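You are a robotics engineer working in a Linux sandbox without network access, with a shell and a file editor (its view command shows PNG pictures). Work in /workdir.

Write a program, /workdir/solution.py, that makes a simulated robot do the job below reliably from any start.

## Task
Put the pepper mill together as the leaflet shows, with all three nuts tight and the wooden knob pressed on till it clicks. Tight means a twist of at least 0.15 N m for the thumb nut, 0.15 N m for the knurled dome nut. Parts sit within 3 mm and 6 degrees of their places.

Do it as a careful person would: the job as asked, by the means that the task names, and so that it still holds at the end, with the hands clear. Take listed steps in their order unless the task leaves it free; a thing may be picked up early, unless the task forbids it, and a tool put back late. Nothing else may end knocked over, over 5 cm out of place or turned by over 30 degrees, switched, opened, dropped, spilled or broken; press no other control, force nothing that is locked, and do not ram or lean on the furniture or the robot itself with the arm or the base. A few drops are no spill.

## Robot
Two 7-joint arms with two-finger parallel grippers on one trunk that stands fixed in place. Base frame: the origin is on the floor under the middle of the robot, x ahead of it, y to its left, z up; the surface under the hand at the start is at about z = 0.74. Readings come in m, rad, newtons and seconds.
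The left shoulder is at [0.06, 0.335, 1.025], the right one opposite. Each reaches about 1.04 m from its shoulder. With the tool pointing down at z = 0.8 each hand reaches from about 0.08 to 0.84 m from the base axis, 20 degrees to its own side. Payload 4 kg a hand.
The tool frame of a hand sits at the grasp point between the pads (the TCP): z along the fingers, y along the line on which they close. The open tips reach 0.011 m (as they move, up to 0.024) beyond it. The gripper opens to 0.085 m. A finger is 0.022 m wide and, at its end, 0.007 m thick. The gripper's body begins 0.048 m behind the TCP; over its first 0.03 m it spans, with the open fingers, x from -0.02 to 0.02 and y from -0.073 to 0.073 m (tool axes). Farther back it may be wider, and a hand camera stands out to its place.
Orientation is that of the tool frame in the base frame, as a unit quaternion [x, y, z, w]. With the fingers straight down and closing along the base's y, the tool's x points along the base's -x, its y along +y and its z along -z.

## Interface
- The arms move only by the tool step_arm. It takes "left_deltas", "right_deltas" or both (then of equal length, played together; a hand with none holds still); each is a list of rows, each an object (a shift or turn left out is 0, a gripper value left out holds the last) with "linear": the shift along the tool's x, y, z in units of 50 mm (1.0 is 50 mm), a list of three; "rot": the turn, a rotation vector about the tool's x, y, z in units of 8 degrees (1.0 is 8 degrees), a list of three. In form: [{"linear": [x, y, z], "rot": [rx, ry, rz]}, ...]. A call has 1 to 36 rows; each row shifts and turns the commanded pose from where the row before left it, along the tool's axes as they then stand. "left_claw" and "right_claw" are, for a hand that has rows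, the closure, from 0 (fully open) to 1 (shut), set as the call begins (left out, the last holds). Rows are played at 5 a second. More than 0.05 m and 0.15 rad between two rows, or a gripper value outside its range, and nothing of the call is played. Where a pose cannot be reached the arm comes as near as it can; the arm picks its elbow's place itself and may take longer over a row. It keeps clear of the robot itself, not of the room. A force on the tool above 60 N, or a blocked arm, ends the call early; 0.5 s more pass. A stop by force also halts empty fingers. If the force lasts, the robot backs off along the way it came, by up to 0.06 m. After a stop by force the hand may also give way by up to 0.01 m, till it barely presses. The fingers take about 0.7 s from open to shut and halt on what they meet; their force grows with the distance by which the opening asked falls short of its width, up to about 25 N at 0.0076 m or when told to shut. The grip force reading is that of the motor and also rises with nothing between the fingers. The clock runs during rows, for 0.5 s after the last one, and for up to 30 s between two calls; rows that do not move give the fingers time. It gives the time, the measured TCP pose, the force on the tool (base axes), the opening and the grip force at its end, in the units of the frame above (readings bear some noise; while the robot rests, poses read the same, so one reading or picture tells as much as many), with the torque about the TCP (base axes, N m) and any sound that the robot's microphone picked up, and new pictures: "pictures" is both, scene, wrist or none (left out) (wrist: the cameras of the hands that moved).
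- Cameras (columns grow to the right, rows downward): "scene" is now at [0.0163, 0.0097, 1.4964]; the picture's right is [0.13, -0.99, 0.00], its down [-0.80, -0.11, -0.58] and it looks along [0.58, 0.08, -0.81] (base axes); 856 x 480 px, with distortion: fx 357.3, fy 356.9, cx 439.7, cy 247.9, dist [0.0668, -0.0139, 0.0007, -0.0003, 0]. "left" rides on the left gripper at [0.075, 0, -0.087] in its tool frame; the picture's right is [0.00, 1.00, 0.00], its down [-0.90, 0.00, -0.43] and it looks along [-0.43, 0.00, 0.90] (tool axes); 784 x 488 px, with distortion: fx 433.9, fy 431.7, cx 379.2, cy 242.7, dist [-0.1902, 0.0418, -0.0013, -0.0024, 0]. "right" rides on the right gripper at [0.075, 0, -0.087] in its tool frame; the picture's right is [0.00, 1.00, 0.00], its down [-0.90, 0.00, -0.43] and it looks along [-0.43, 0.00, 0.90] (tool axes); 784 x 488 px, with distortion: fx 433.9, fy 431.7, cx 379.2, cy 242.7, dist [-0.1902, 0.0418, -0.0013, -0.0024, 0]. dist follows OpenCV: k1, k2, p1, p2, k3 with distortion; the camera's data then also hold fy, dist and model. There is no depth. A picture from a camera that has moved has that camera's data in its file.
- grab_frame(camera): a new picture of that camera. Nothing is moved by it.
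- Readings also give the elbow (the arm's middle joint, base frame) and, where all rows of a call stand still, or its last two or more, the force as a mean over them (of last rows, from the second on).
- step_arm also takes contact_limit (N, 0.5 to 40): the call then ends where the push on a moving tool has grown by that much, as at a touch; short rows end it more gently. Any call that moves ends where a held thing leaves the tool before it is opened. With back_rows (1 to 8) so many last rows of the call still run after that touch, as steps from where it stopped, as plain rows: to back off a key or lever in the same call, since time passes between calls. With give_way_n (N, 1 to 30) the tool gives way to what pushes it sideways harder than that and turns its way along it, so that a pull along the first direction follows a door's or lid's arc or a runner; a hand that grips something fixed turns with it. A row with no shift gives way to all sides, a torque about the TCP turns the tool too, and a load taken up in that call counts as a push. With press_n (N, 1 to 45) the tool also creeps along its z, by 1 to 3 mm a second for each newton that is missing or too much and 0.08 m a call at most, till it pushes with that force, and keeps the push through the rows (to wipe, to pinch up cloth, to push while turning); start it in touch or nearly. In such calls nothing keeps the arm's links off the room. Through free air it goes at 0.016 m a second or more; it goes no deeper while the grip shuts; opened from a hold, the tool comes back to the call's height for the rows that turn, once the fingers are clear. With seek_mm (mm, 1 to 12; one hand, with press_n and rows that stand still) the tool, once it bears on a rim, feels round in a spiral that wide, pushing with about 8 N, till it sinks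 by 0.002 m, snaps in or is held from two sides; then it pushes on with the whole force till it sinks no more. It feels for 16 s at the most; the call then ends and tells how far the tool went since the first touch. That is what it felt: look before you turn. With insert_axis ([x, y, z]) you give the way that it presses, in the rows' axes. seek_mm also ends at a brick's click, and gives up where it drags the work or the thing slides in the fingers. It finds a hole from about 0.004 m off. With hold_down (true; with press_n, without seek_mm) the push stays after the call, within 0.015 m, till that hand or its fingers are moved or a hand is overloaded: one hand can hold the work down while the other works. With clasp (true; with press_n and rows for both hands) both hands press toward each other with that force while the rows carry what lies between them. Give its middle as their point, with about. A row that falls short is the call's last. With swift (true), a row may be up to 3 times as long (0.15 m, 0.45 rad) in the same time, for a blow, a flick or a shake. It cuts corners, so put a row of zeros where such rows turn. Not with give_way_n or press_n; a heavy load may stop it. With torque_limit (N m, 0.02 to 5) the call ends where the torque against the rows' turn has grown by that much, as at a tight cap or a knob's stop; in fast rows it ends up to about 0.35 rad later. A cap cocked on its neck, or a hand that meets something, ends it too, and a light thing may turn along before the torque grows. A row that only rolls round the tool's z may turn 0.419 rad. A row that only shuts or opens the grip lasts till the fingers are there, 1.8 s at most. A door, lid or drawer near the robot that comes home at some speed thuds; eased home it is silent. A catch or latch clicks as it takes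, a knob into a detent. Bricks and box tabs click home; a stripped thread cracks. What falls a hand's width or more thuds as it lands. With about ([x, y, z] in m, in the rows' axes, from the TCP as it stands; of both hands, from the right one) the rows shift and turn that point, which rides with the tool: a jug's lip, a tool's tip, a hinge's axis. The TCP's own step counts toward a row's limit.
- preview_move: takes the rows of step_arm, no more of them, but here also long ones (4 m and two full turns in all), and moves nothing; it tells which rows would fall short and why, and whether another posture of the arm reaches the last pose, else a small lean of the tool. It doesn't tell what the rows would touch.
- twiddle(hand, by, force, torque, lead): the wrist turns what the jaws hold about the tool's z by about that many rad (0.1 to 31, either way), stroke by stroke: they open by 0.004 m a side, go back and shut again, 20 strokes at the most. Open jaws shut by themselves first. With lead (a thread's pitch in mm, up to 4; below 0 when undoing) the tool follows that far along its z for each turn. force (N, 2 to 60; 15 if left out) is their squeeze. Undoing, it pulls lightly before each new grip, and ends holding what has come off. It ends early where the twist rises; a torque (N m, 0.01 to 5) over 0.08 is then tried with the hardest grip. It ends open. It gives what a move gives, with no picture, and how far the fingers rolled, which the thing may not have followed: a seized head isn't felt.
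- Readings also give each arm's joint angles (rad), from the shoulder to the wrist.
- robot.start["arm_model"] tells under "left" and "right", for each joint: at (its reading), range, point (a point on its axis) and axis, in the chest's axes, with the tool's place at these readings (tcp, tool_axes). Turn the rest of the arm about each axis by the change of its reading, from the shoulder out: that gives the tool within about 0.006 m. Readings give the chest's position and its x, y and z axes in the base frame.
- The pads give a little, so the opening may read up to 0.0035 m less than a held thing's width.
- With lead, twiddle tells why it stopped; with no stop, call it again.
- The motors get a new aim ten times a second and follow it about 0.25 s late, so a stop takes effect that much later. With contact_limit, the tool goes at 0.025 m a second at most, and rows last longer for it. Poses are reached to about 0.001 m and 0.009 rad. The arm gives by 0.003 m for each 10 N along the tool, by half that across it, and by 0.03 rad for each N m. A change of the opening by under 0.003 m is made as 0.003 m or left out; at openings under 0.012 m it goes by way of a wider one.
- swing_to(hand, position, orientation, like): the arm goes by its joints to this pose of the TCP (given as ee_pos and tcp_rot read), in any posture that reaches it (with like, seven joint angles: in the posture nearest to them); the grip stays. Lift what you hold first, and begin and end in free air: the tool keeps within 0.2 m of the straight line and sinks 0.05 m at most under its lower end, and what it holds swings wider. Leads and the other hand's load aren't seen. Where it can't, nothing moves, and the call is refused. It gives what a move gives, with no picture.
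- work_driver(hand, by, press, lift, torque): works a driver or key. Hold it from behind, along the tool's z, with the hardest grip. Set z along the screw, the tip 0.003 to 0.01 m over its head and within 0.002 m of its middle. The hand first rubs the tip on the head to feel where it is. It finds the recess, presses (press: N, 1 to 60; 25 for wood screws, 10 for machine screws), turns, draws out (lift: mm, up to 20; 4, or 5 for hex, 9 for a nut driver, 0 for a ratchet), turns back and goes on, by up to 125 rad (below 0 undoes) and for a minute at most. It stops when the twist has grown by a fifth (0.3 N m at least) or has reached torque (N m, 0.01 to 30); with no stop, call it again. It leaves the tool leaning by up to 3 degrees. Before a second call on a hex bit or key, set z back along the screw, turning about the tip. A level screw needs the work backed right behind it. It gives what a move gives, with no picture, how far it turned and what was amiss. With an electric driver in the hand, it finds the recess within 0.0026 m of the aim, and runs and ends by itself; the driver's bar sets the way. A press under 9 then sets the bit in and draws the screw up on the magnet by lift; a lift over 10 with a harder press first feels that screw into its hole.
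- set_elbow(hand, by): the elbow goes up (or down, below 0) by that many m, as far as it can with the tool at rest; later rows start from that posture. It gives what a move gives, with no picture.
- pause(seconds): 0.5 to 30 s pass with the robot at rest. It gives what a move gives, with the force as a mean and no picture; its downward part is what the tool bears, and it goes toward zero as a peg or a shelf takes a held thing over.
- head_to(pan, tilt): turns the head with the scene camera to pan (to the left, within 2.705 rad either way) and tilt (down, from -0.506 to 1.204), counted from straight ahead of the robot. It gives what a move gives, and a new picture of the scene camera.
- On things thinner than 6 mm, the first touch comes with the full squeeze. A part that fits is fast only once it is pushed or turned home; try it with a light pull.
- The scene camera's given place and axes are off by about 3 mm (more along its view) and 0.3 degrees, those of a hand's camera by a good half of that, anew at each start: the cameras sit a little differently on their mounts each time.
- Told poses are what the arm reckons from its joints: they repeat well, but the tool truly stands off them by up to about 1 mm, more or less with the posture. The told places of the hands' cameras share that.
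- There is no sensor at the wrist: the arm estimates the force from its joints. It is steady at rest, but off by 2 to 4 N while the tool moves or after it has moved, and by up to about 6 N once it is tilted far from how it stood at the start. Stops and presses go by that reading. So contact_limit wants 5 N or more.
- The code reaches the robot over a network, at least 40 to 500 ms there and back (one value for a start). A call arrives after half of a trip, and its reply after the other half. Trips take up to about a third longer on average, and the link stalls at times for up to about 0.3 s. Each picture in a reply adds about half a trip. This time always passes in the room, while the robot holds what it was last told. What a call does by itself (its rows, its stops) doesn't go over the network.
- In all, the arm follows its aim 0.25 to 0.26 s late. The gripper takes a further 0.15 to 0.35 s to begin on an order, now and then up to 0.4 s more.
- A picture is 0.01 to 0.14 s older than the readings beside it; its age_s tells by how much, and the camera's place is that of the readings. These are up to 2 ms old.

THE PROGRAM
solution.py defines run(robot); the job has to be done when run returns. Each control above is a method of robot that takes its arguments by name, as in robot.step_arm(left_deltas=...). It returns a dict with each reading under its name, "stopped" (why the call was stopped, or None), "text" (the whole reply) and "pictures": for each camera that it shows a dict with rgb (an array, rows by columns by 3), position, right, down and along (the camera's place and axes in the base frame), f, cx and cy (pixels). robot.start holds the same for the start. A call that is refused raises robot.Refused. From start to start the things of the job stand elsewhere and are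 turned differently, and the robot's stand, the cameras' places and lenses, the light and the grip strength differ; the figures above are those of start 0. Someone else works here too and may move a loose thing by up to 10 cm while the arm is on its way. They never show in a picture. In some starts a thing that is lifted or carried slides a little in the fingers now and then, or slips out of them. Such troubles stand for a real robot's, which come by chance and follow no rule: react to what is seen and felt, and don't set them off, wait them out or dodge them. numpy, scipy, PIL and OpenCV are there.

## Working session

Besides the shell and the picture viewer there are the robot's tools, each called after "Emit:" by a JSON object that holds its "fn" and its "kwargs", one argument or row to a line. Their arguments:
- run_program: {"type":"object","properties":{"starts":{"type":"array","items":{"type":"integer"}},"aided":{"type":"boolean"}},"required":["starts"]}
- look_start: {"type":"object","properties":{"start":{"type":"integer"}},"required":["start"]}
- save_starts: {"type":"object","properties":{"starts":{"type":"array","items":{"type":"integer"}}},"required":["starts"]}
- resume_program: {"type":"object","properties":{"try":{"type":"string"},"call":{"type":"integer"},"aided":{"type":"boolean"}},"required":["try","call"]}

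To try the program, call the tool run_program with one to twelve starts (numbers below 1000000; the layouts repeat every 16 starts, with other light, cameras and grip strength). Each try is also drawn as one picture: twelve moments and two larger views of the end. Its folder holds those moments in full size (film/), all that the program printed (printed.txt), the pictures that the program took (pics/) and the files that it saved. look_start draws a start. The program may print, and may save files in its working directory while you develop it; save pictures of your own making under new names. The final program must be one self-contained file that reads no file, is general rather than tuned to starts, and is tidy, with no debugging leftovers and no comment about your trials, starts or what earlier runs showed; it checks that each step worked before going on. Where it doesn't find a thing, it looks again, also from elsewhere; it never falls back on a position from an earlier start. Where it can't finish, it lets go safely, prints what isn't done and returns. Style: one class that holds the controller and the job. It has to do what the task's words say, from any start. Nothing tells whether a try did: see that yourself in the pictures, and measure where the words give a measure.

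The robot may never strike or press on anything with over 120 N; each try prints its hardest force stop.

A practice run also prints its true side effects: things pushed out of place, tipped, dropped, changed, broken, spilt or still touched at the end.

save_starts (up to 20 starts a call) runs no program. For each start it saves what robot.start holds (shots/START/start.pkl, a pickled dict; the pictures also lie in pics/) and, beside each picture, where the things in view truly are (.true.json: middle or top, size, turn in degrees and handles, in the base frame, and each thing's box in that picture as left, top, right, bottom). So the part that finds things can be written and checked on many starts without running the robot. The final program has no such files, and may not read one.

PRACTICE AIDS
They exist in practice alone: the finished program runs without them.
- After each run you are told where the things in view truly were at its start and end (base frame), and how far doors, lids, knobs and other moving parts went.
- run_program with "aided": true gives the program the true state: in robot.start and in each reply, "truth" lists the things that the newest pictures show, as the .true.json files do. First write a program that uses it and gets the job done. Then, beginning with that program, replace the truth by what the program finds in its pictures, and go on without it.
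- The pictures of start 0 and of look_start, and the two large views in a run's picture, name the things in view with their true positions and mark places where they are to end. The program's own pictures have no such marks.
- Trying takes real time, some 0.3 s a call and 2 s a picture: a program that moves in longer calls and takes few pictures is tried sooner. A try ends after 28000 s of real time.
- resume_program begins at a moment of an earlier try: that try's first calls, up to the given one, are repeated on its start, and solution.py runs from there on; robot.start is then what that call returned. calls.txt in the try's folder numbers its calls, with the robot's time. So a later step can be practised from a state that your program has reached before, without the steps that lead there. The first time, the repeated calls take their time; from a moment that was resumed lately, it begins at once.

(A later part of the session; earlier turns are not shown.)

View /tmp/a.png

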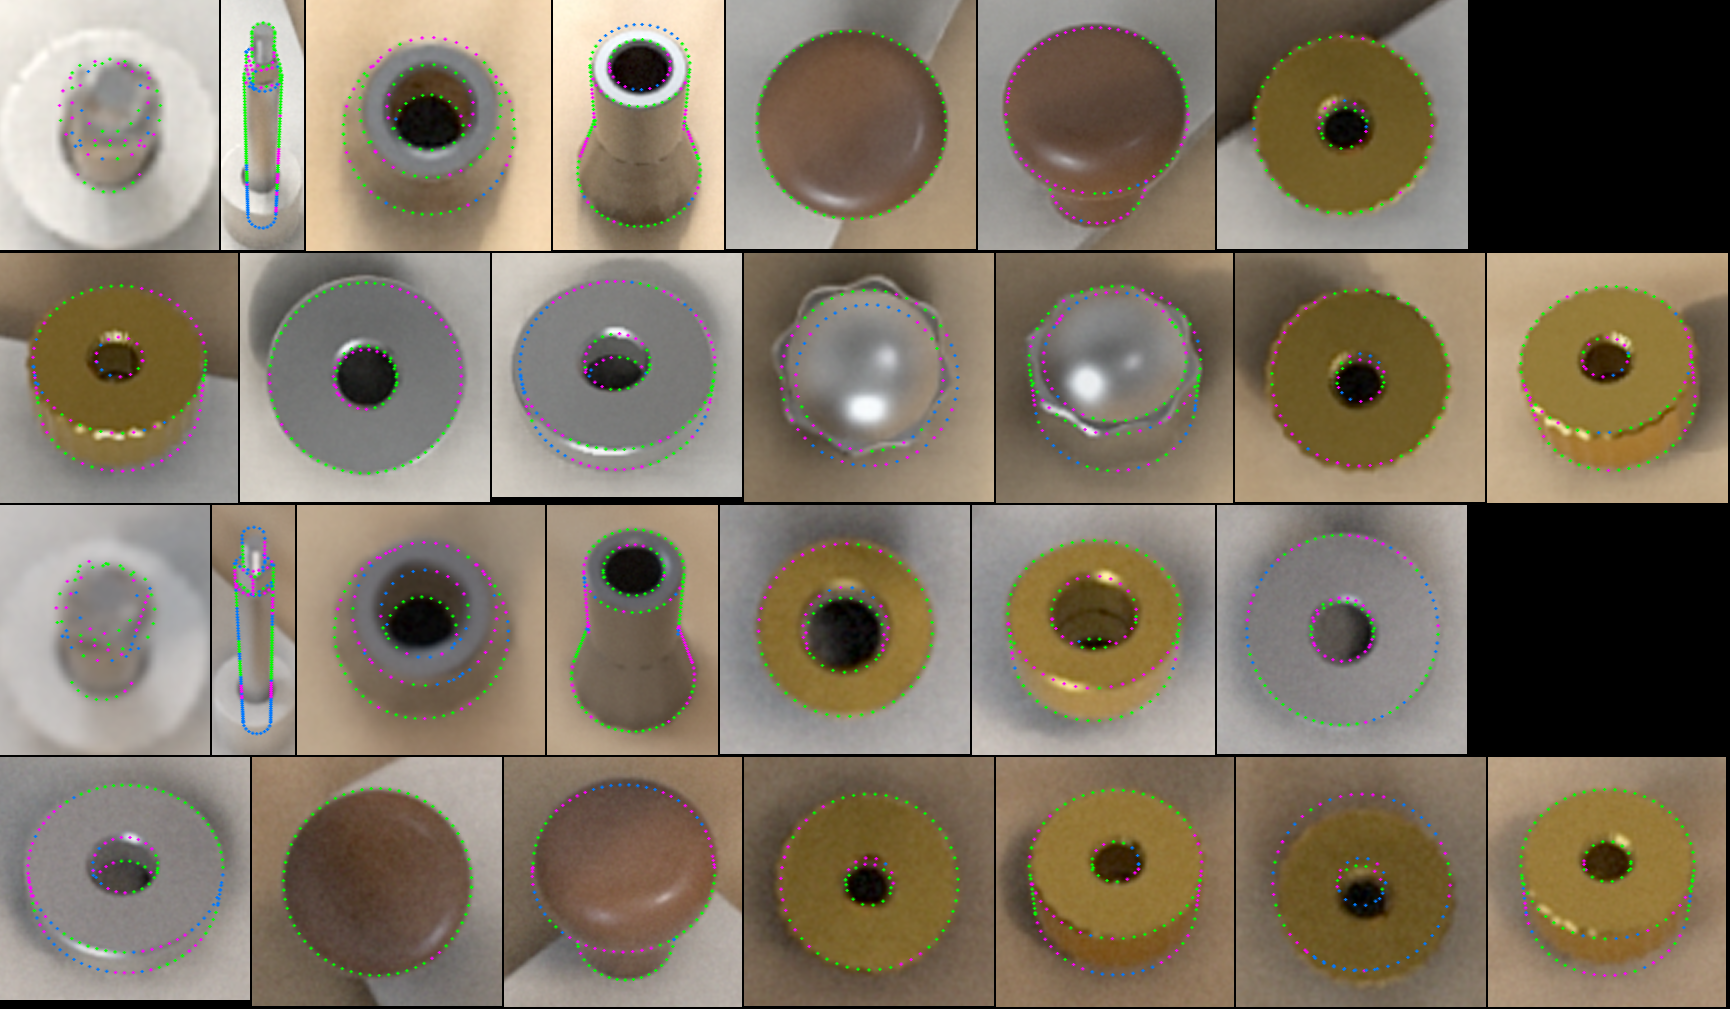

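```bash
cd /workdir; ls . src dev runs; cat src/a_geometry.py
```

```text
.:
dev
pics
runs
shots
solution.py
src
start0

dev:
base.py
build.sh
collect.py
fit0.py
fit1.py
lib.py
meas.py
mont.py
pad0.py
pad1.py
rec.py
t1.py
truth.py

runs:
002_start0
003_start0
004_start0
005_start11
005_start12
005_start14
005_start9

src:
a_geometry.py
b_parts.py
c_vision.py
k_control.py
"""Assembles the pepper mill with two arms, guided by the hand cameras and by touch.

Lengths are in mm and angles in degrees; a pose is a 4x4 matrix in the base frame.
"""
from functools import lru_cache
from types import SimpleNamespace

import cv2
import numpy as np
from scipy.spatial.transform import Rotation

X, Y, Z = np.eye(3)


# ---------------------------------------------------------------- poses

def unit(v):
    v = np.asarray(v, float)
    return v / np.maximum(np.linalg.norm(v, axis=-1, keepdims=True), 1e-12)


def norm(v):
    return float(np.linalg.norm(v))


def pose(position=(0, 0, 0), rotation=None):
    T = np.eye(4)
    T[:3, 3] = position
    if rotation is not None:
        T[:3, :3] = rotation
    return T


def shift(x=0.0, y=0.0, z=0.0):
    return pose((x, y, z))


def turn(vector):
    """The pose that turns by a rotation vector."""
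    return pose(rotation=cv2.Rodrigues(np.radians(np.asarray(vector, float)))[0])


def turn_vector(T):
    return np.degrees(Rotation.from_matrix(T[:3, :3]).as_rotvec())


def inverse(T):
    return pose(-T[:3, :3].T @ T[:3, 3], T[:3, :3].T)


def carry(T, points):
    return np.asarray(points, float) @ T[:3, :3].T + T[:3, 3]


def placed(T, position):
    return pose(position, T[:3, :3])


def moved(T, by):
    return placed(T, T[:3, 3] + by)


def angle(a, b):
    return float(np.degrees(np.arccos(np.clip(unit(a) @ unit(b), -1, 1))))


def bearing(v):
    return float(np.degrees(np.arctan2(v[1], v[0])))


def heading(degrees):
    return np.array([np.cos(np.radians(degrees)), np.sin(np.radians(degrees)), 0.0])


def wrapped(degrees, period=360.0):
    return (degrees + period / 2) % period - period / 2


def swing(a, b):
    """The shortest turn that takes direction a to direction b."""
    axis = np.cross(a, b)
    return turn(unit(axis if norm(axis) > 1e-9 else X) * angle(a, b))


def pointing_down(yaw, pitch=0.0):
    """A tool whose camera faces the bearing yaw, its fingers raised that way by pitch."""
    return turn(Z * yaw) @ turn(-Y * pitch) @ np.diag([-1.0, 1.0, -1.0, 1.0])


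# ---------------------------------------------------------------- shapes

def shape(edges=(), skin=(), bands=(), hulls=()):
    """Edge samples (place, direction, both faces' normals), skin samples (place, normal)
    and what blocks the sight: bands of revolution and convex hulls."""
    def stack(rows, *size):
        return np.concatenate([np.zeros((0, *size))] + [np.reshape(r, (-1, *size)) for r in rows])
    edges, skin = stack(edges, 4, 3), stack(skin, 2, 3)
    points = np.concatenate([edges[:, 0], skin[:, 0]])
    return SimpleNamespace(edges=edges, skin=skin, bands=stack(bands, 6), hulls=stack(hulls, 6, 4),
                           middle=(points.min(0) + points.max(0)) / 2)


def joined(*shapes):
    return shape(*([getattr(s, key) for s in shapes] for key in ("edges", "skin", "bands", "hulls")))


def posed(s, T):
    """The shape in another frame; one with bands may only be shifted and turned about z."""
    R, p = T[:3, :3], T[:3, 3]
    edges, skin, hulls = s.edges @ R.T, s.skin @ R.T, s.hulls.copy()
    edges[:, 0] += p
    skin[:, 0] += p
    hulls[..., :3] = s.hulls[..., :3] @ R.T
    hulls[..., 3] += hulls[..., :3] @ p
    bands = s.bands + [0, 0, 0, p[2], 0, p[2]]
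    bands[:, :2] = s.bands[:, :2] @ R[:2, :2].T + p[:2]
    return shape([edges], [skin], [bands], [hulls])


def bundle(*columns):
    return np.stack(np.broadcast_arrays(*columns), -2)


def steps(length, pitch):
    count = max(1, int(round(length / pitch)))
    return ((np.arange(count) + 0.5) / count)[:, None]


def spokes(count):
    a = 2 * np.pi * steps(count, 1)[:, 0]
    radial = np.stack([np.cos(a), np.sin(a), 0 * a], -1)
    return radial, np.cross(Z, radial)


def line(a, b, first, second, pitch=2.0):
    a, b = np.array(a, float), np.array(b, float)
    return bundle(a + steps(norm(b - a), pitch) * (b - a), unit(b - a), first, second)


def lathe(section, pitch=1.5):
    """A body of revolution about z from its closed counter-clockwise (r, z) section."""
    ends = np.array(section, float)
    runs = np.roll(ends, -1, 0) - ends
    normals = unit(runs[:, ::-1] * [1, -1])
    edges, skin, bands = [], [], []
    for i, ((r, z), (dr, dz), (nr, nz)) in enumerate(zip(ends, runs, normals)):
        if r == 0 and dr == 0:
            continue
        bands.append([0, 0, r, z, r + dr, z + (dz or 0.02)])
        if r > 0:
            out, along = spokes(max(12, round(2 * np.pi * r / pitch)))
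            before = normals[i - 1]
            edges.append(bundle(r * out + z * Z, along, nr * out + nz * Z, before[0] * out + before[1] * Z))
        out, along = spokes(36)
        for t in steps(np.hypot(dr, dz), pitch)[:, 0]:
            if dz:
                faces = [nr * unit(out + side * np.tan(np.pi / 36) * along) + nz * Z for side in (1, -1)]
                edges.append(bundle((r + t * dr) * out + (z + t * dz) * Z, unit(dr * out + dz * Z), *faces))
            ring, _ = spokes(max(4, round(2 * np.pi * (r + t * dr) / pitch)))
            skin.append(bundle((r + t * dr) * ring + (z + t * dz) * Z, nr * ring + nz * Z))
    return shape(edges, skin, bands)


def rod(radius, z0, z1):
    return lathe([(0, z0), (radius, z0), (radius, z1), (0, z1)])


def block(x0, x1, y0, y1, z0, z1, pitch=2.5):
    """A box that hides things and has a skin, but no edges."""
    low, high = np.array([x0, y0, z0], float), np.array([x1, y1, z1], float)
    skin = []
    for k in range(3):
        for level, sign in ((low[k], -1), (high[k], 1)):
            spans = [[level] if j == k else np.linspace(low[j], high[j], 2 + int((high[j] - low[j]) / pitch))
                     for j in range(3)]
            skin.append(bundle(np.stack(np.meshgrid(*spans), -1).reshape(-1, 3), sign * np.eye(3)[k]))
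    planes = np.c_[np.r_[np.eye(3), -np.eye(3)], np.r_[high, -low]]
    return shape(skin=skin, hulls=[planes])


def frame(corners, z0, z1, pitch=2.0):
    """The edges of an upright prism with counter-clockwise corners."""
    corners = np.c_[np.array(corners, float), np.zeros(len(corners))]
    nexts = np.roll(corners, -1, 0)
    out = unit(np.cross(nexts - corners, Z))
    edges = []
    for i, (a, b) in enumerate(zip(corners, nexts)):
        edges += [line(a + z1 * Z, b + z1 * Z, Z, out[i], pitch), line(a + z0 * Z, b + z0 * Z, -Z, out[i], pitch),
                  line(a + z0 * Z, a + z1 * Z, out[i - 1], out[i], pitch)]
    return shape(edges)


def rectangle(x0, x1, y0, y1):
    return [(x0, y0), (x1, y0), (x1, y1), (x0, y1)]


def box(x0, x1, y0, y1, z0, z1, pitch=2.0):
    return joined(block(x0, x1, y0, y1, z0, z1), frame(rectangle(x0, x1, y0, y1), z0, z1, pitch))


def mark(corners, normal, pitch=2.0):
    """A closed line on a face: the mouth of a hole or the border of a label."""
    corners = np.array(corners, float)
    return shape([line(a, b, normal, unit(normal + 2 * unit(np.cross(normal, b - a))), pitch)
                  for a, b in zip(corners, np.roll(corners, -1, 0))])


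def mouths(corners, z0, z1, pitch=1.5):
    """Both ends of a hole through a plate."""
    return joined(*(mark([(x, y, z) for x, y in corners], normal, pitch) for z, normal in ((z0, -Z), (z1, Z))))


def circle(radius, x=0.0):
    count = max(12, round(4 * radius))
    return spokes(count)[0][:, :2] * radius / np.cos(np.pi / count) + (x, 0)


def blocked(s, points, eye):
    """For each point, whether the shape stands between it and the eye."""
    rays = eye - points
    hit = np.zeros(len(points), bool)
    with np.errstate(all="ignore"):
        if len(s.bands):
            cx, cy, r0, z0, r1, z1 = s.bands.T
            slope = (r1 - r0) / (z1 - z0)
            px, py, pz = points[:, :1] - cx, points[:, 1:2] - cy, points[:, 2:]
            dx, dy, dz = rays[:, :1], rays[:, 1:2], rays[:, 2:]
            r, dr = r0 + slope * (pz - z0), slope * dz
            a, b, c = dx * dx + dy * dy - dr * dr, px * dx + py * dy - r * dr, px * px + py * py - r * r
            root = np.sqrt(b * b - a * c)
            for t in ((-b - root) / a, (-b + root) / a):
                z = pz + t * dz
                hit |= ((t > 0) & (t < 1) & ((z - z0) * (z - z1) <= 0)).any(1)
        if len(s.hulls):
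            planes = s.hulls.reshape(-1, 4)
            rate = (rays @ planes[:, :3].T).reshape(-1, len(s.hulls), 6) + 1e-9
            t = (planes[:, 3] - points @ planes[:, :3].T).reshape(rate.shape) / rate
            enter, leave = np.where(rate < 0, t, 0).max(2), np.where(rate > 0, t, 1).min(2)
            hit |= (np.maximum(enter, 0) < np.minimum(leave, 1)).any(1)
    return hit
```

```bash
cd /workdir; cat src/b_parts.py; cat src/c_vision.py
```

```text
# ---------------------------------------------------------------- the gripper

def tip_reach(gap):
    """How far the finger tips stand beyond the TCP at this opening."""
    return np.sqrt(57.15 ** 2 - (gap / 2 - 4.9) ** 2) - 32.0


def link(a, b, half_width, half_thickness):
    """A bar between two (y, z) points of the tool frame."""
    run = np.subtract(b, a)
    bar = block(-half_width, half_width, -half_thickness, norm(run) + half_thickness,
                -half_thickness, half_thickness, 5.0)
    return posed(bar, shift(0, *a) @ turn(X * bearing(run)))


@lru_cache(maxsize=None)
def gripper_at(gap):
    half, tip = gap / 2, tip_reach(gap)
    finger = joined(block(-11, 11, half, half + 7.6, tip - 38, tip),
                    block(-11, 11, half + 7.6, half + 14, tip - 38, tip - 5.5, 4.0),
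                    block(-15, 15, half, half + 18, tip - 57, tip - 35, 5.0),
                    block(-14, 14, half + 18, half + 33, tip - 57, tip - 42, 5.0),
                    link((half + 8, tip - 61), (13, -82), 19.5, 7.5),
                    link((half + 26, tip - 50), (62, -68 - gap / 5), 13.5, 7.5))
    return joined(finger, posed(finger, turn(Z * 180)),
                  block(-15, 15, -42, 42, -100, -48, 6.0), block(-39, 39, -39, 39, -330, -100, 12.0),
                  block(-56, -30, -18, 18, -121, -81, 7.0), block(60, 98, -20, 20, -118, -92, 7.0),
                  block(35, 86, -49, 49, -169, -142, 9.0), block(82, 98, -20, 20, -92, -90, 7.0))


def gripper(gap):
    return gripper_at(round(float(gap) * 2) / 2)


def pad_edges(gap):
    """The lines of the finger pads that the hand's own camera sees sharply."""
    half, tip = gap / 2, tip_reach(gap)
    runs = [((11, half + 1.6, tip - 35), (11, half + 1.6, tip - 2), 1.5),
            ((11, half + 6.7, tip - 33), (11, half + 6.7, tip - 2), 1.5),
            ((11, half + 2.5, tip), (11, half + 6, tip), 0.45),
            ((-10.7, half, tip - 35), (-10.7, half, tip - 4), 1.5),
            ((-8, half, tip), (8, half, tip), 1.2)]
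    return shape([line(np.multiply(a, (1, side, 1)), np.multiply(b, (1, side, 1)), unit(X - Z), unit(Z - X), pitch)
                  for a, b, pitch in runs for side in (1, -1)])


# ---------------------------------------------------------------- the arms

HANDS = ("left", "right")
SIDE = {"left": 1, "right": -1}
UPPER_ARM, FOREARM, WRIST_TO_TCP = 421.0, 314.4, 309.5


def posture(hand, shoulder, T):
    """With the elbow up: the wrist's distance from the shoulder, its bend and its roll (0 to 360)."""
    tool_z = T[:3, 2]
    arm = T[:3, 3] - WRIST_TO_TCP * tool_z - shoulder
    stretch, way = norm(arm), unit(arm)
    along = min(UPPER_ARM, (stretch ** 2 + UPPER_ARM ** 2 - FOREARM ** 2) / (2 * stretch))
    elbow = along * way + np.sqrt(UPPER_ARM ** 2 - along ** 2) * unit(Z - way[2] * way)
    forearm = unit(arm - elbow)
    roll = SIDE[hand] * np.degrees(np.arctan2(forearm @ T[:3, 1], -forearm @ T[:3, 0]))
    return stretch, angle(forearm, tool_z), -roll % 360


def lean_and_yaw(T):
    """A tool's orientation as a lean (rotation vector) from pointing down at some yaw."""
    lean = swing(-Z, T[:3, 2])
    return turn_vector(lean), bearing(-(inverse(lean) @ T)[:3, 0])


# ---------------------------------------------------------------- the mill's parts

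TABLE, BOARD = 740.0, 748.0
DECK, SHOULDER, POST_TOP, POST_X = 74.0, 114.0, 135.0, 51.0
CRANK_ARM = 78.0


def case_shape():
    body = [block(-60, -20.5, -60, 60, 6, DECK), block(20.5, 60, -60, 60, 6, DECK),
            block(-20.5, 20.5, -60, -20.5, 6, DECK), block(-20.5, 20.5, 20.5, 60, 6, DECK),
            frame(rectangle(-60, 60, -60, 60), 6, DECK, 3.0), box(-70, 70, -60, 70, 0, 6, 3.0)]
    marks = [mark([(x, y, DECK) for x, y in rectangle(-20.5, 20.5, -20.5, 20.5)], Z),
             mark([(x, -60, z) for x, z in rectangle(-52, 52, 6, 42)], -Y, 3.0),
             mark([(x, -60, z) for x, z in rectangle(-25.5, 25.5, 47, 61.5)], -Y)]
    post = lathe([(0, DECK), (5.5, DECK), (5.5, SHOULDER), (2.8, SHOULDER), (2.8, POST_TOP - 1), (1.8, POST_TOP),
                  (0, POST_TOP)])
    return joined(*body, *marks, *(posed(post, shift(side * POST_X)) for side in (-1, 1)))


def drawer_shape():
    """Its origin is under the middle of its front face."""
    walls = [block(-49, -45.5, 6, 107, 0, 31), block(45.5, 49, 6, 107, 0, 31), block(-49, 49, 103.5, 107, 0, 31),
             block(-49, 49, 6, 107, 0, 3), box(-51, 51, 0, 6, 0, 34, 3.0), block(-6, 6, -18, -8, 11, 23)]
    rims = [frame(rectangle(-49, 49, 6, 107), 0, 31, 3.0),
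            mark([(x, y, 31) for x, y in rectangle(-45.5, 45.5, 5, 103.5)], Z, 3.0)]
    knob = posed(shape([rod(7.5, 8, 18).edges]), shift(z=17) @ turn(X * 90))
    return joined(*walls, *rims, knob)


def crank_shape():
    """Its origin is under the square hole."""
    outline = [(-11, -7.5), (-9.8, -9.8), (-7, -11), (8, -11), (80, -7.2), (84, -5.2), (86, -2), (86, 2),
               (84, 5.2), (80, 7.2), (8, 11), (-7, 11), (-9.8, 9.8), (-11, 7.5)]
    return joined(frame(outline, 0, 8), block(-10, 30, -10, 10, 0, 8), block(30, 84, -7.2, 7.2, 0, 8),
                  mouths(rectangle(-4, 4, -4, 4), 0, 8), posed(rod(3, 8, 26), shift(CRANK_ARM)))


SHAPES = {
    "case": case_shape(),
    "drawer": drawer_shape(),
    "burr": joined(box(-20, 20, -20, 20, 0, 30), mouths(circle(16.3), 0, 30)),
    "shaft": joined(rod(5, 0, 89), box(-3.6, 3.6, -3.6, 3.6, 89, 97, 1.5),
                    lathe([(0, 97), (2.8, 97), (2.8, 108), (1.8, 109), (0, 109)])),
    "cone": lathe([(5.5, 0), (13.6, 0), (9, 20), (9, 42), (5.5, 42)]),
    "hopper": lathe([(29, 0), (31, 0), (31.5, 12), (42, 40), (40, 40), (29.5, 12)], 2.5),
    "bridge": joined(box(-63, 63, -12, 12, 0, 8), mouths(circle(7.5), 0, 8),
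                     *(mouths(circle(3.8, side * POST_X), 0, 8) for side in (-1, 1))),
    "nut": lathe([(3.3, 0), (12.2, 0), (12.2, 12), (3.3, 12)]),
    "bush": lathe([(5.5, 0), (7, 0), (7, 7.5), (11.2, 7.5), (11.2, 17), (5.5, 17)]),
    "collar": lathe([(5.5, 0), (16.5, 0), (16.5, 8), (5.5, 8)]),
    "crank": crank_shape(),
    "dome": lathe([(3, 0), (12, 0), (12, 12), (10, 12), (8.8, 15.3), (5.5, 18), (0, 19), (0, 12), (3, 12)]),
    "knob": lathe([(3, 0), (9, 0), (9, 18), (13, 20), (15, 24), (14.4, 28), (11, 32), (5, 34), (0, 34),
                   (0, 18), (3, 18)]),
}
HOLDER = lathe([(6.2, 0), (14, 0), (14, 30), (6.2, 30)])


# ---------------------------------------------------------------- pictures

def make_view(picture, correction=np.eye(4)):
    """A picture with its camera's pose and its colour gradients."""
    axes = np.stack([picture["right"], picture["down"], picture["along"]], 1)
    told = pose(np.array(picture["position"]) * 1000, Rotation.from_matrix(axes).as_matrix())
    rgb = cv2.GaussianBlur(picture["rgb"].astype(np.float32), (0, 0), 0.9)
    slopes = [cv2.Sobel(rgb, cv2.CV_32F, dx, 1 - dx, scale=1 / 8) for dx in (1, 0)]
    level = cv2.GaussianBlur(rgb.mean(2), (0, 0), 3.0) + 25
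    grain = float(np.median(np.linalg.norm(slopes[0][::4, ::4], axis=2)))
    return SimpleNamespace(T=told @ correction, told=told, rgb=rgb, slopes=slopes, screens=[], responses={},
                           faint=np.maximum(0.035 * level, 2.2 * grain), size=np.array(rgb.shape[1::-1]),
                           focal=np.array([picture["f"], picture["fy"]]), dist=np.array(picture["dist"]),
                           centre=np.array([picture["cx"], picture["cy"]]))


def project(view, points, camera=None):
    T = view.T if camera is None else camera
    q = (points - T[:3, 3]) @ T[:3, :3]
    depth = np.maximum(q[..., 2], 1e-3)
    x, y = np.clip(q[..., 0] / depth, -2, 2), np.clip(q[..., 1] / depth, -2, 2)
    k1, k2, p1, p2, k3 = view.dist
    rr = x * x + y * y
    gain = 1 + rr * (k1 + rr * (k2 + rr * k3))
    return np.stack([x * gain + 2 * p1 * x * y + p2 * (rr + 2 * x * x),
                     y * gain + 2 * p2 * x * y + p1 * (rr + 2 * y * y)], -1) * view.focal + view.centre


def on_level(view, pixels, z):
    """Where the rays through these pixels meet the height z."""
    flat = (np.reshape(pixels, (-1, 1, 2)) - view.centre) / view.focal
    flat = cv2.undistortPointsIter(flat, np.eye(3), view.dist, None, None, (3, 30, 1e-7))[:, 0]
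    rays = np.c_[flat, np.ones(len(flat))] @ view.T[:3, :3].T
    return view.T[:3, 3] + rays * ((z - view.T[2, 3]) / np.minimum(rays[:, 2], -0.05))[:, None]


def sample(image, pixels):
    pixels = pixels.astype(np.float32)
    return cv2.remap(image, pixels[..., 0], pixels[..., 1], cv2.INTER_LINEAR, borderMode=cv2.BORDER_REPLICATE)


def in_sight(view, points, screens=()):
    """Which points lie in the picture with none of the (shape, pose) screens before them."""
    pixels = project(view, points)
    seen = ((pixels > 3) & (pixels < view.size - 4)).all(1) & ((points - view.T[:3, 3]) @ view.T[:3, 2] > 20)
    for s, T in [*view.screens, *screens]:
        back = inverse(T)
        if seen.any():
            seen[seen] = ~blocked(s, carry(back, points[seen]), carry(back, view.T[:3, 3]))
    return seen


def outline(view, s, T, screens=(), most=400):
    """The shape's edge samples that show in the view: their indices and weights."""
    eye = carry(inverse(T), view.T[:3, 3])
    sight = unit(eye - s.edges[:, 0])
    first, second = (sight * s.edges[:, 2]).sum(1), (sight * s.edges[:, 3]).sum(1)
    rim = first * second < 0
    crease = (first > 0) & (second > 0) & ((s.edges[:, 2] * s.edges[:, 3]).sum(1) < 0.7)
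    length = np.linalg.norm(np.cross(sight, s.edges[:, 1]), axis=1)
    index = np.flatnonzero((rim | crease) & (length > 0.25))
    index = index[np.linspace(0, len(index) - 1, min(len(index), 2 * most)).astype(int)]
    lifted = s.edges[index, 0] + 0.3 * unit(s.edges[index, 2] + s.edges[index, 3]) + 0.5 * sight[index]
    index = index[in_sight(view, carry(T, lifted), [(s, T), *screens])]
    index = index[np.linspace(0, len(index) - 1, min(len(index), most)).astype(int)]
    return index, np.where(rim[index], 1.0, 0.5) * length[index]


def in_picture(view, T, edges):
    """Pixels and normals of edge samples."""
    pixels = project(view, carry(T, edges[:, 0]))
    along = unit(project(view, carry(T, edges[:, 0] + 0.1 * edges[:, 1])) - pixels)
    return pixels, along[:, ::-1] * [1, -1]


def nearest_edges(view, pixels, normals, reach):
    """Along each normal: how far off the likeliest edge lies, and how clear it is (0 to 1)."""
    offsets = np.arange(-np.ceil(reach) - 1, np.ceil(reach) + 1.1, 0.5)
    track = pixels[:, None] + offsets[:, None] * normals[:, None]
    gx, gy = (sample(g, track) for g in view.slopes)
    nx, ny = normals[:, :1, None], normals[:, 1:, None]
    across, askew = np.linalg.norm(gx * nx + gy * ny, axis=2), np.linalg.norm(gy * nx - gx * ny, axis=2)
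    ratio = np.maximum(across - askew, 0) / sample(view.faint, track)
    clarity = (ratio ** 2 / (1 + ratio ** 2))[:, 2:-2]
    before, here, after = across[:, :-4], across[:, 2:-2], across[:, 4:]
    clarity *= (here >= across[:, 1:-3]) & (here > across[:, 3:-1])
    rows = np.arange(len(pixels))
    best = (clarity * np.exp(-(offsets[2:-2] / reach) ** 2)).argmax(1)
    a, b, c = before[rows, best], here[rows, best], after[rows, best]
    return offsets[2 + best] + np.clip(0.5 * (c - a) / np.maximum(2 * b - a - c, 1e-6), -0.5, 0.5), clarity[rows, best]


def support(views, s, T, screens=(), slack=1.2):
    """The share of the shape's edges that the views bear out."""
    found = total = 0.0
    for view in views:
        index, weights = outline(view, s, T, screens)
        if len(index):
            offsets, clarity = nearest_edges(view, *in_picture(view, T, s.edges[index]), 2.0)
            found += (weights * clarity * np.exp(-0.5 * (offsets / slack) ** 2)).sum()
            total += weights.sum()
    return found / max(total, 12.0)


def nudged(T, x, pivot=(0, 0, 0)):
    """The pose shifted by x[:3] and turned about the pivot by x[3:6], in its own axes."""
    return T @ pose(x[:3] + pivot) @ turn(x[3:6]) @ pose(np.negative(pivot))


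def adjust(views, layout, spread, reaches=(6, 4, 2.5, 1.5, 1.5), screens=()):
    """Finds the parameters x for which the shapes' edges best meet those in the views.

    layout(x) gives the (shape, pose) pairs and each view's camera pose; x is expected
    within spread of zero. Returns x and its remaining uncertainty.
    """
    spread = np.asarray(spread, float)
    x, information = np.zeros(len(spread)), np.eye(len(spread))
    for reach in reaches:
        things, cameras = layout(x)
        matches = []
        for v, view in enumerate(views):
            view = SimpleNamespace(**{**vars(view), "T": cameras[v]})
            for k, (s, T) in enumerate(things):
                index, weights = outline(view, s, T, [*screens, *things[:k], *things[k + 1:]])
                if len(index):
                    pixels, normals = in_picture(view, T, s.edges[index])
                    offsets, clarity = nearest_edges(view, pixels, normals, reach)
                    matches.append((v, k, index, normals, (pixels * normals).sum(1) + offsets, weights * clarity))
        if not matches:
            break

        def misses(values):
            now, lenses = layout(values)
            return np.concatenate([
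                (project(views[v], carry(now[k][1], now[k][0].edges[index, 0]), lenses[v]) * normals).sum(1) - aims
                for v, k, index, normals, aims, _ in matches])

        trust = np.concatenate([m[-1] for m in matches])
        start = misses(x)
        slopes = np.stack([(misses(x + 0.01 * e) - start) * 100 for e in np.eye(len(x))], 1) * spread
        step = np.zeros(len(x))
        for _ in range(4):
            weights = trust / (1 + ((start + slopes @ step) / (0.4 * reach)) ** 2) ** 2 / max(1.0, reach / 2) ** 2
            information = slopes.T @ (slopes * weights[:, None]) + np.eye(len(x))
            step = -np.linalg.solve(information, slopes.T @ (weights * start) + x / spread)
        x = x + step * spread
    return x, np.sqrt(np.diag(np.linalg.inv(information))) * spread


def refine(views, s, T, spread=(5, 5, 5, 10, 10, 10), reaches=(6, 4, 2.5, 1.5, 1.5), screens=()):
    cameras = [view.T for view in views]
    x, _ = adjust(views, lambda x: ([(s, nudged(T, x, s.middle))], cameras), spread, reaches, screens)
    return nudged(T, x, s.middle)


def edge_maps(view, slack):
    """For each of eight directions, how clear an edge lies within slack pixels."""
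    if slack not in view.responses:
        gx, gy = view.slopes
        xx, xy, yy = (np.einsum("ijk,ijk->ij", a, b) for a, b in ((gx, gx), (gx, gy), (gy, gy)))
        maps = []
        for a in np.arange(8) * np.pi / 8:
            c, s = np.float32(np.cos(a)), np.float32(np.sin(a))
            power = np.maximum(c * c * xx + 2 * c * s * xy + s * s * yy, 0)
            across, askew = np.sqrt(power), np.sqrt(np.maximum(xx + yy - power, 0))
            ratio = np.maximum(across - 1.5 * askew, 0) / view.faint
            crest = across / (cv2.dilate(across, np.ones((3, 3))) + 1e-3)
            clarity = (ratio ** 2 / (1 + ratio ** 2) * crest ** 2).astype(np.float32)
            if slack > 1:
                clarity = cv2.dilate(clarity, cv2.getStructuringElement(cv2.MORPH_ELLIPSE, (2 * slack - 1,) * 2))
            maps.append(cv2.GaussianBlur(clarity, (0, 0), 0.7 * slack))
        view.responses[slack] = np.pad(np.stack(maps), ((0, 0), (1, 1), (1, 1)))
    return view.responses[slack]


def grid(spans, pitch):
    axes = [np.arange(-int(span / pitch), int(span / pitch) + 1) * pitch for span in spans]
    return np.stack(np.meshgrid(*axes), -1).reshape(-1, len(spans))


def sweep(views, s, T, offsets, slack=2, screens=(), most=90):
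    """How well the shape's edges meet those in the views when it is moved by each of the offsets."""
    found, total = np.zeros(len(offsets)), 0.0
    middle = carry(T, s.middle)
    for view in views:
        index, weights = outline(view, s, T, screens, most)
        if len(index) < 6:
            continue
        maps = edge_maps(view, slack)
        pixels, normals = in_picture(view, T, s.edges[index])
        ways = np.round(np.arctan2(normals[:, 1], normals[:, 0]) * 8 / np.pi).astype(int) % 8
        slides = np.round(project(view, middle + offsets) - project(view, middle)).astype(int)
        _, first, where = np.unique(slides @ [1, 100000], return_index=True, return_inverse=True)
        u, v = (np.clip(np.round(pixels[:, k]).astype(int) + slides[first, k:k + 1] + 1, 0, view.size[k] + 1)
                for k in (0, 1))
        found += (maps[ways, v, u] @ weights)[where]
        total += weights.sum()
    return found / max(total, 12.0)
```

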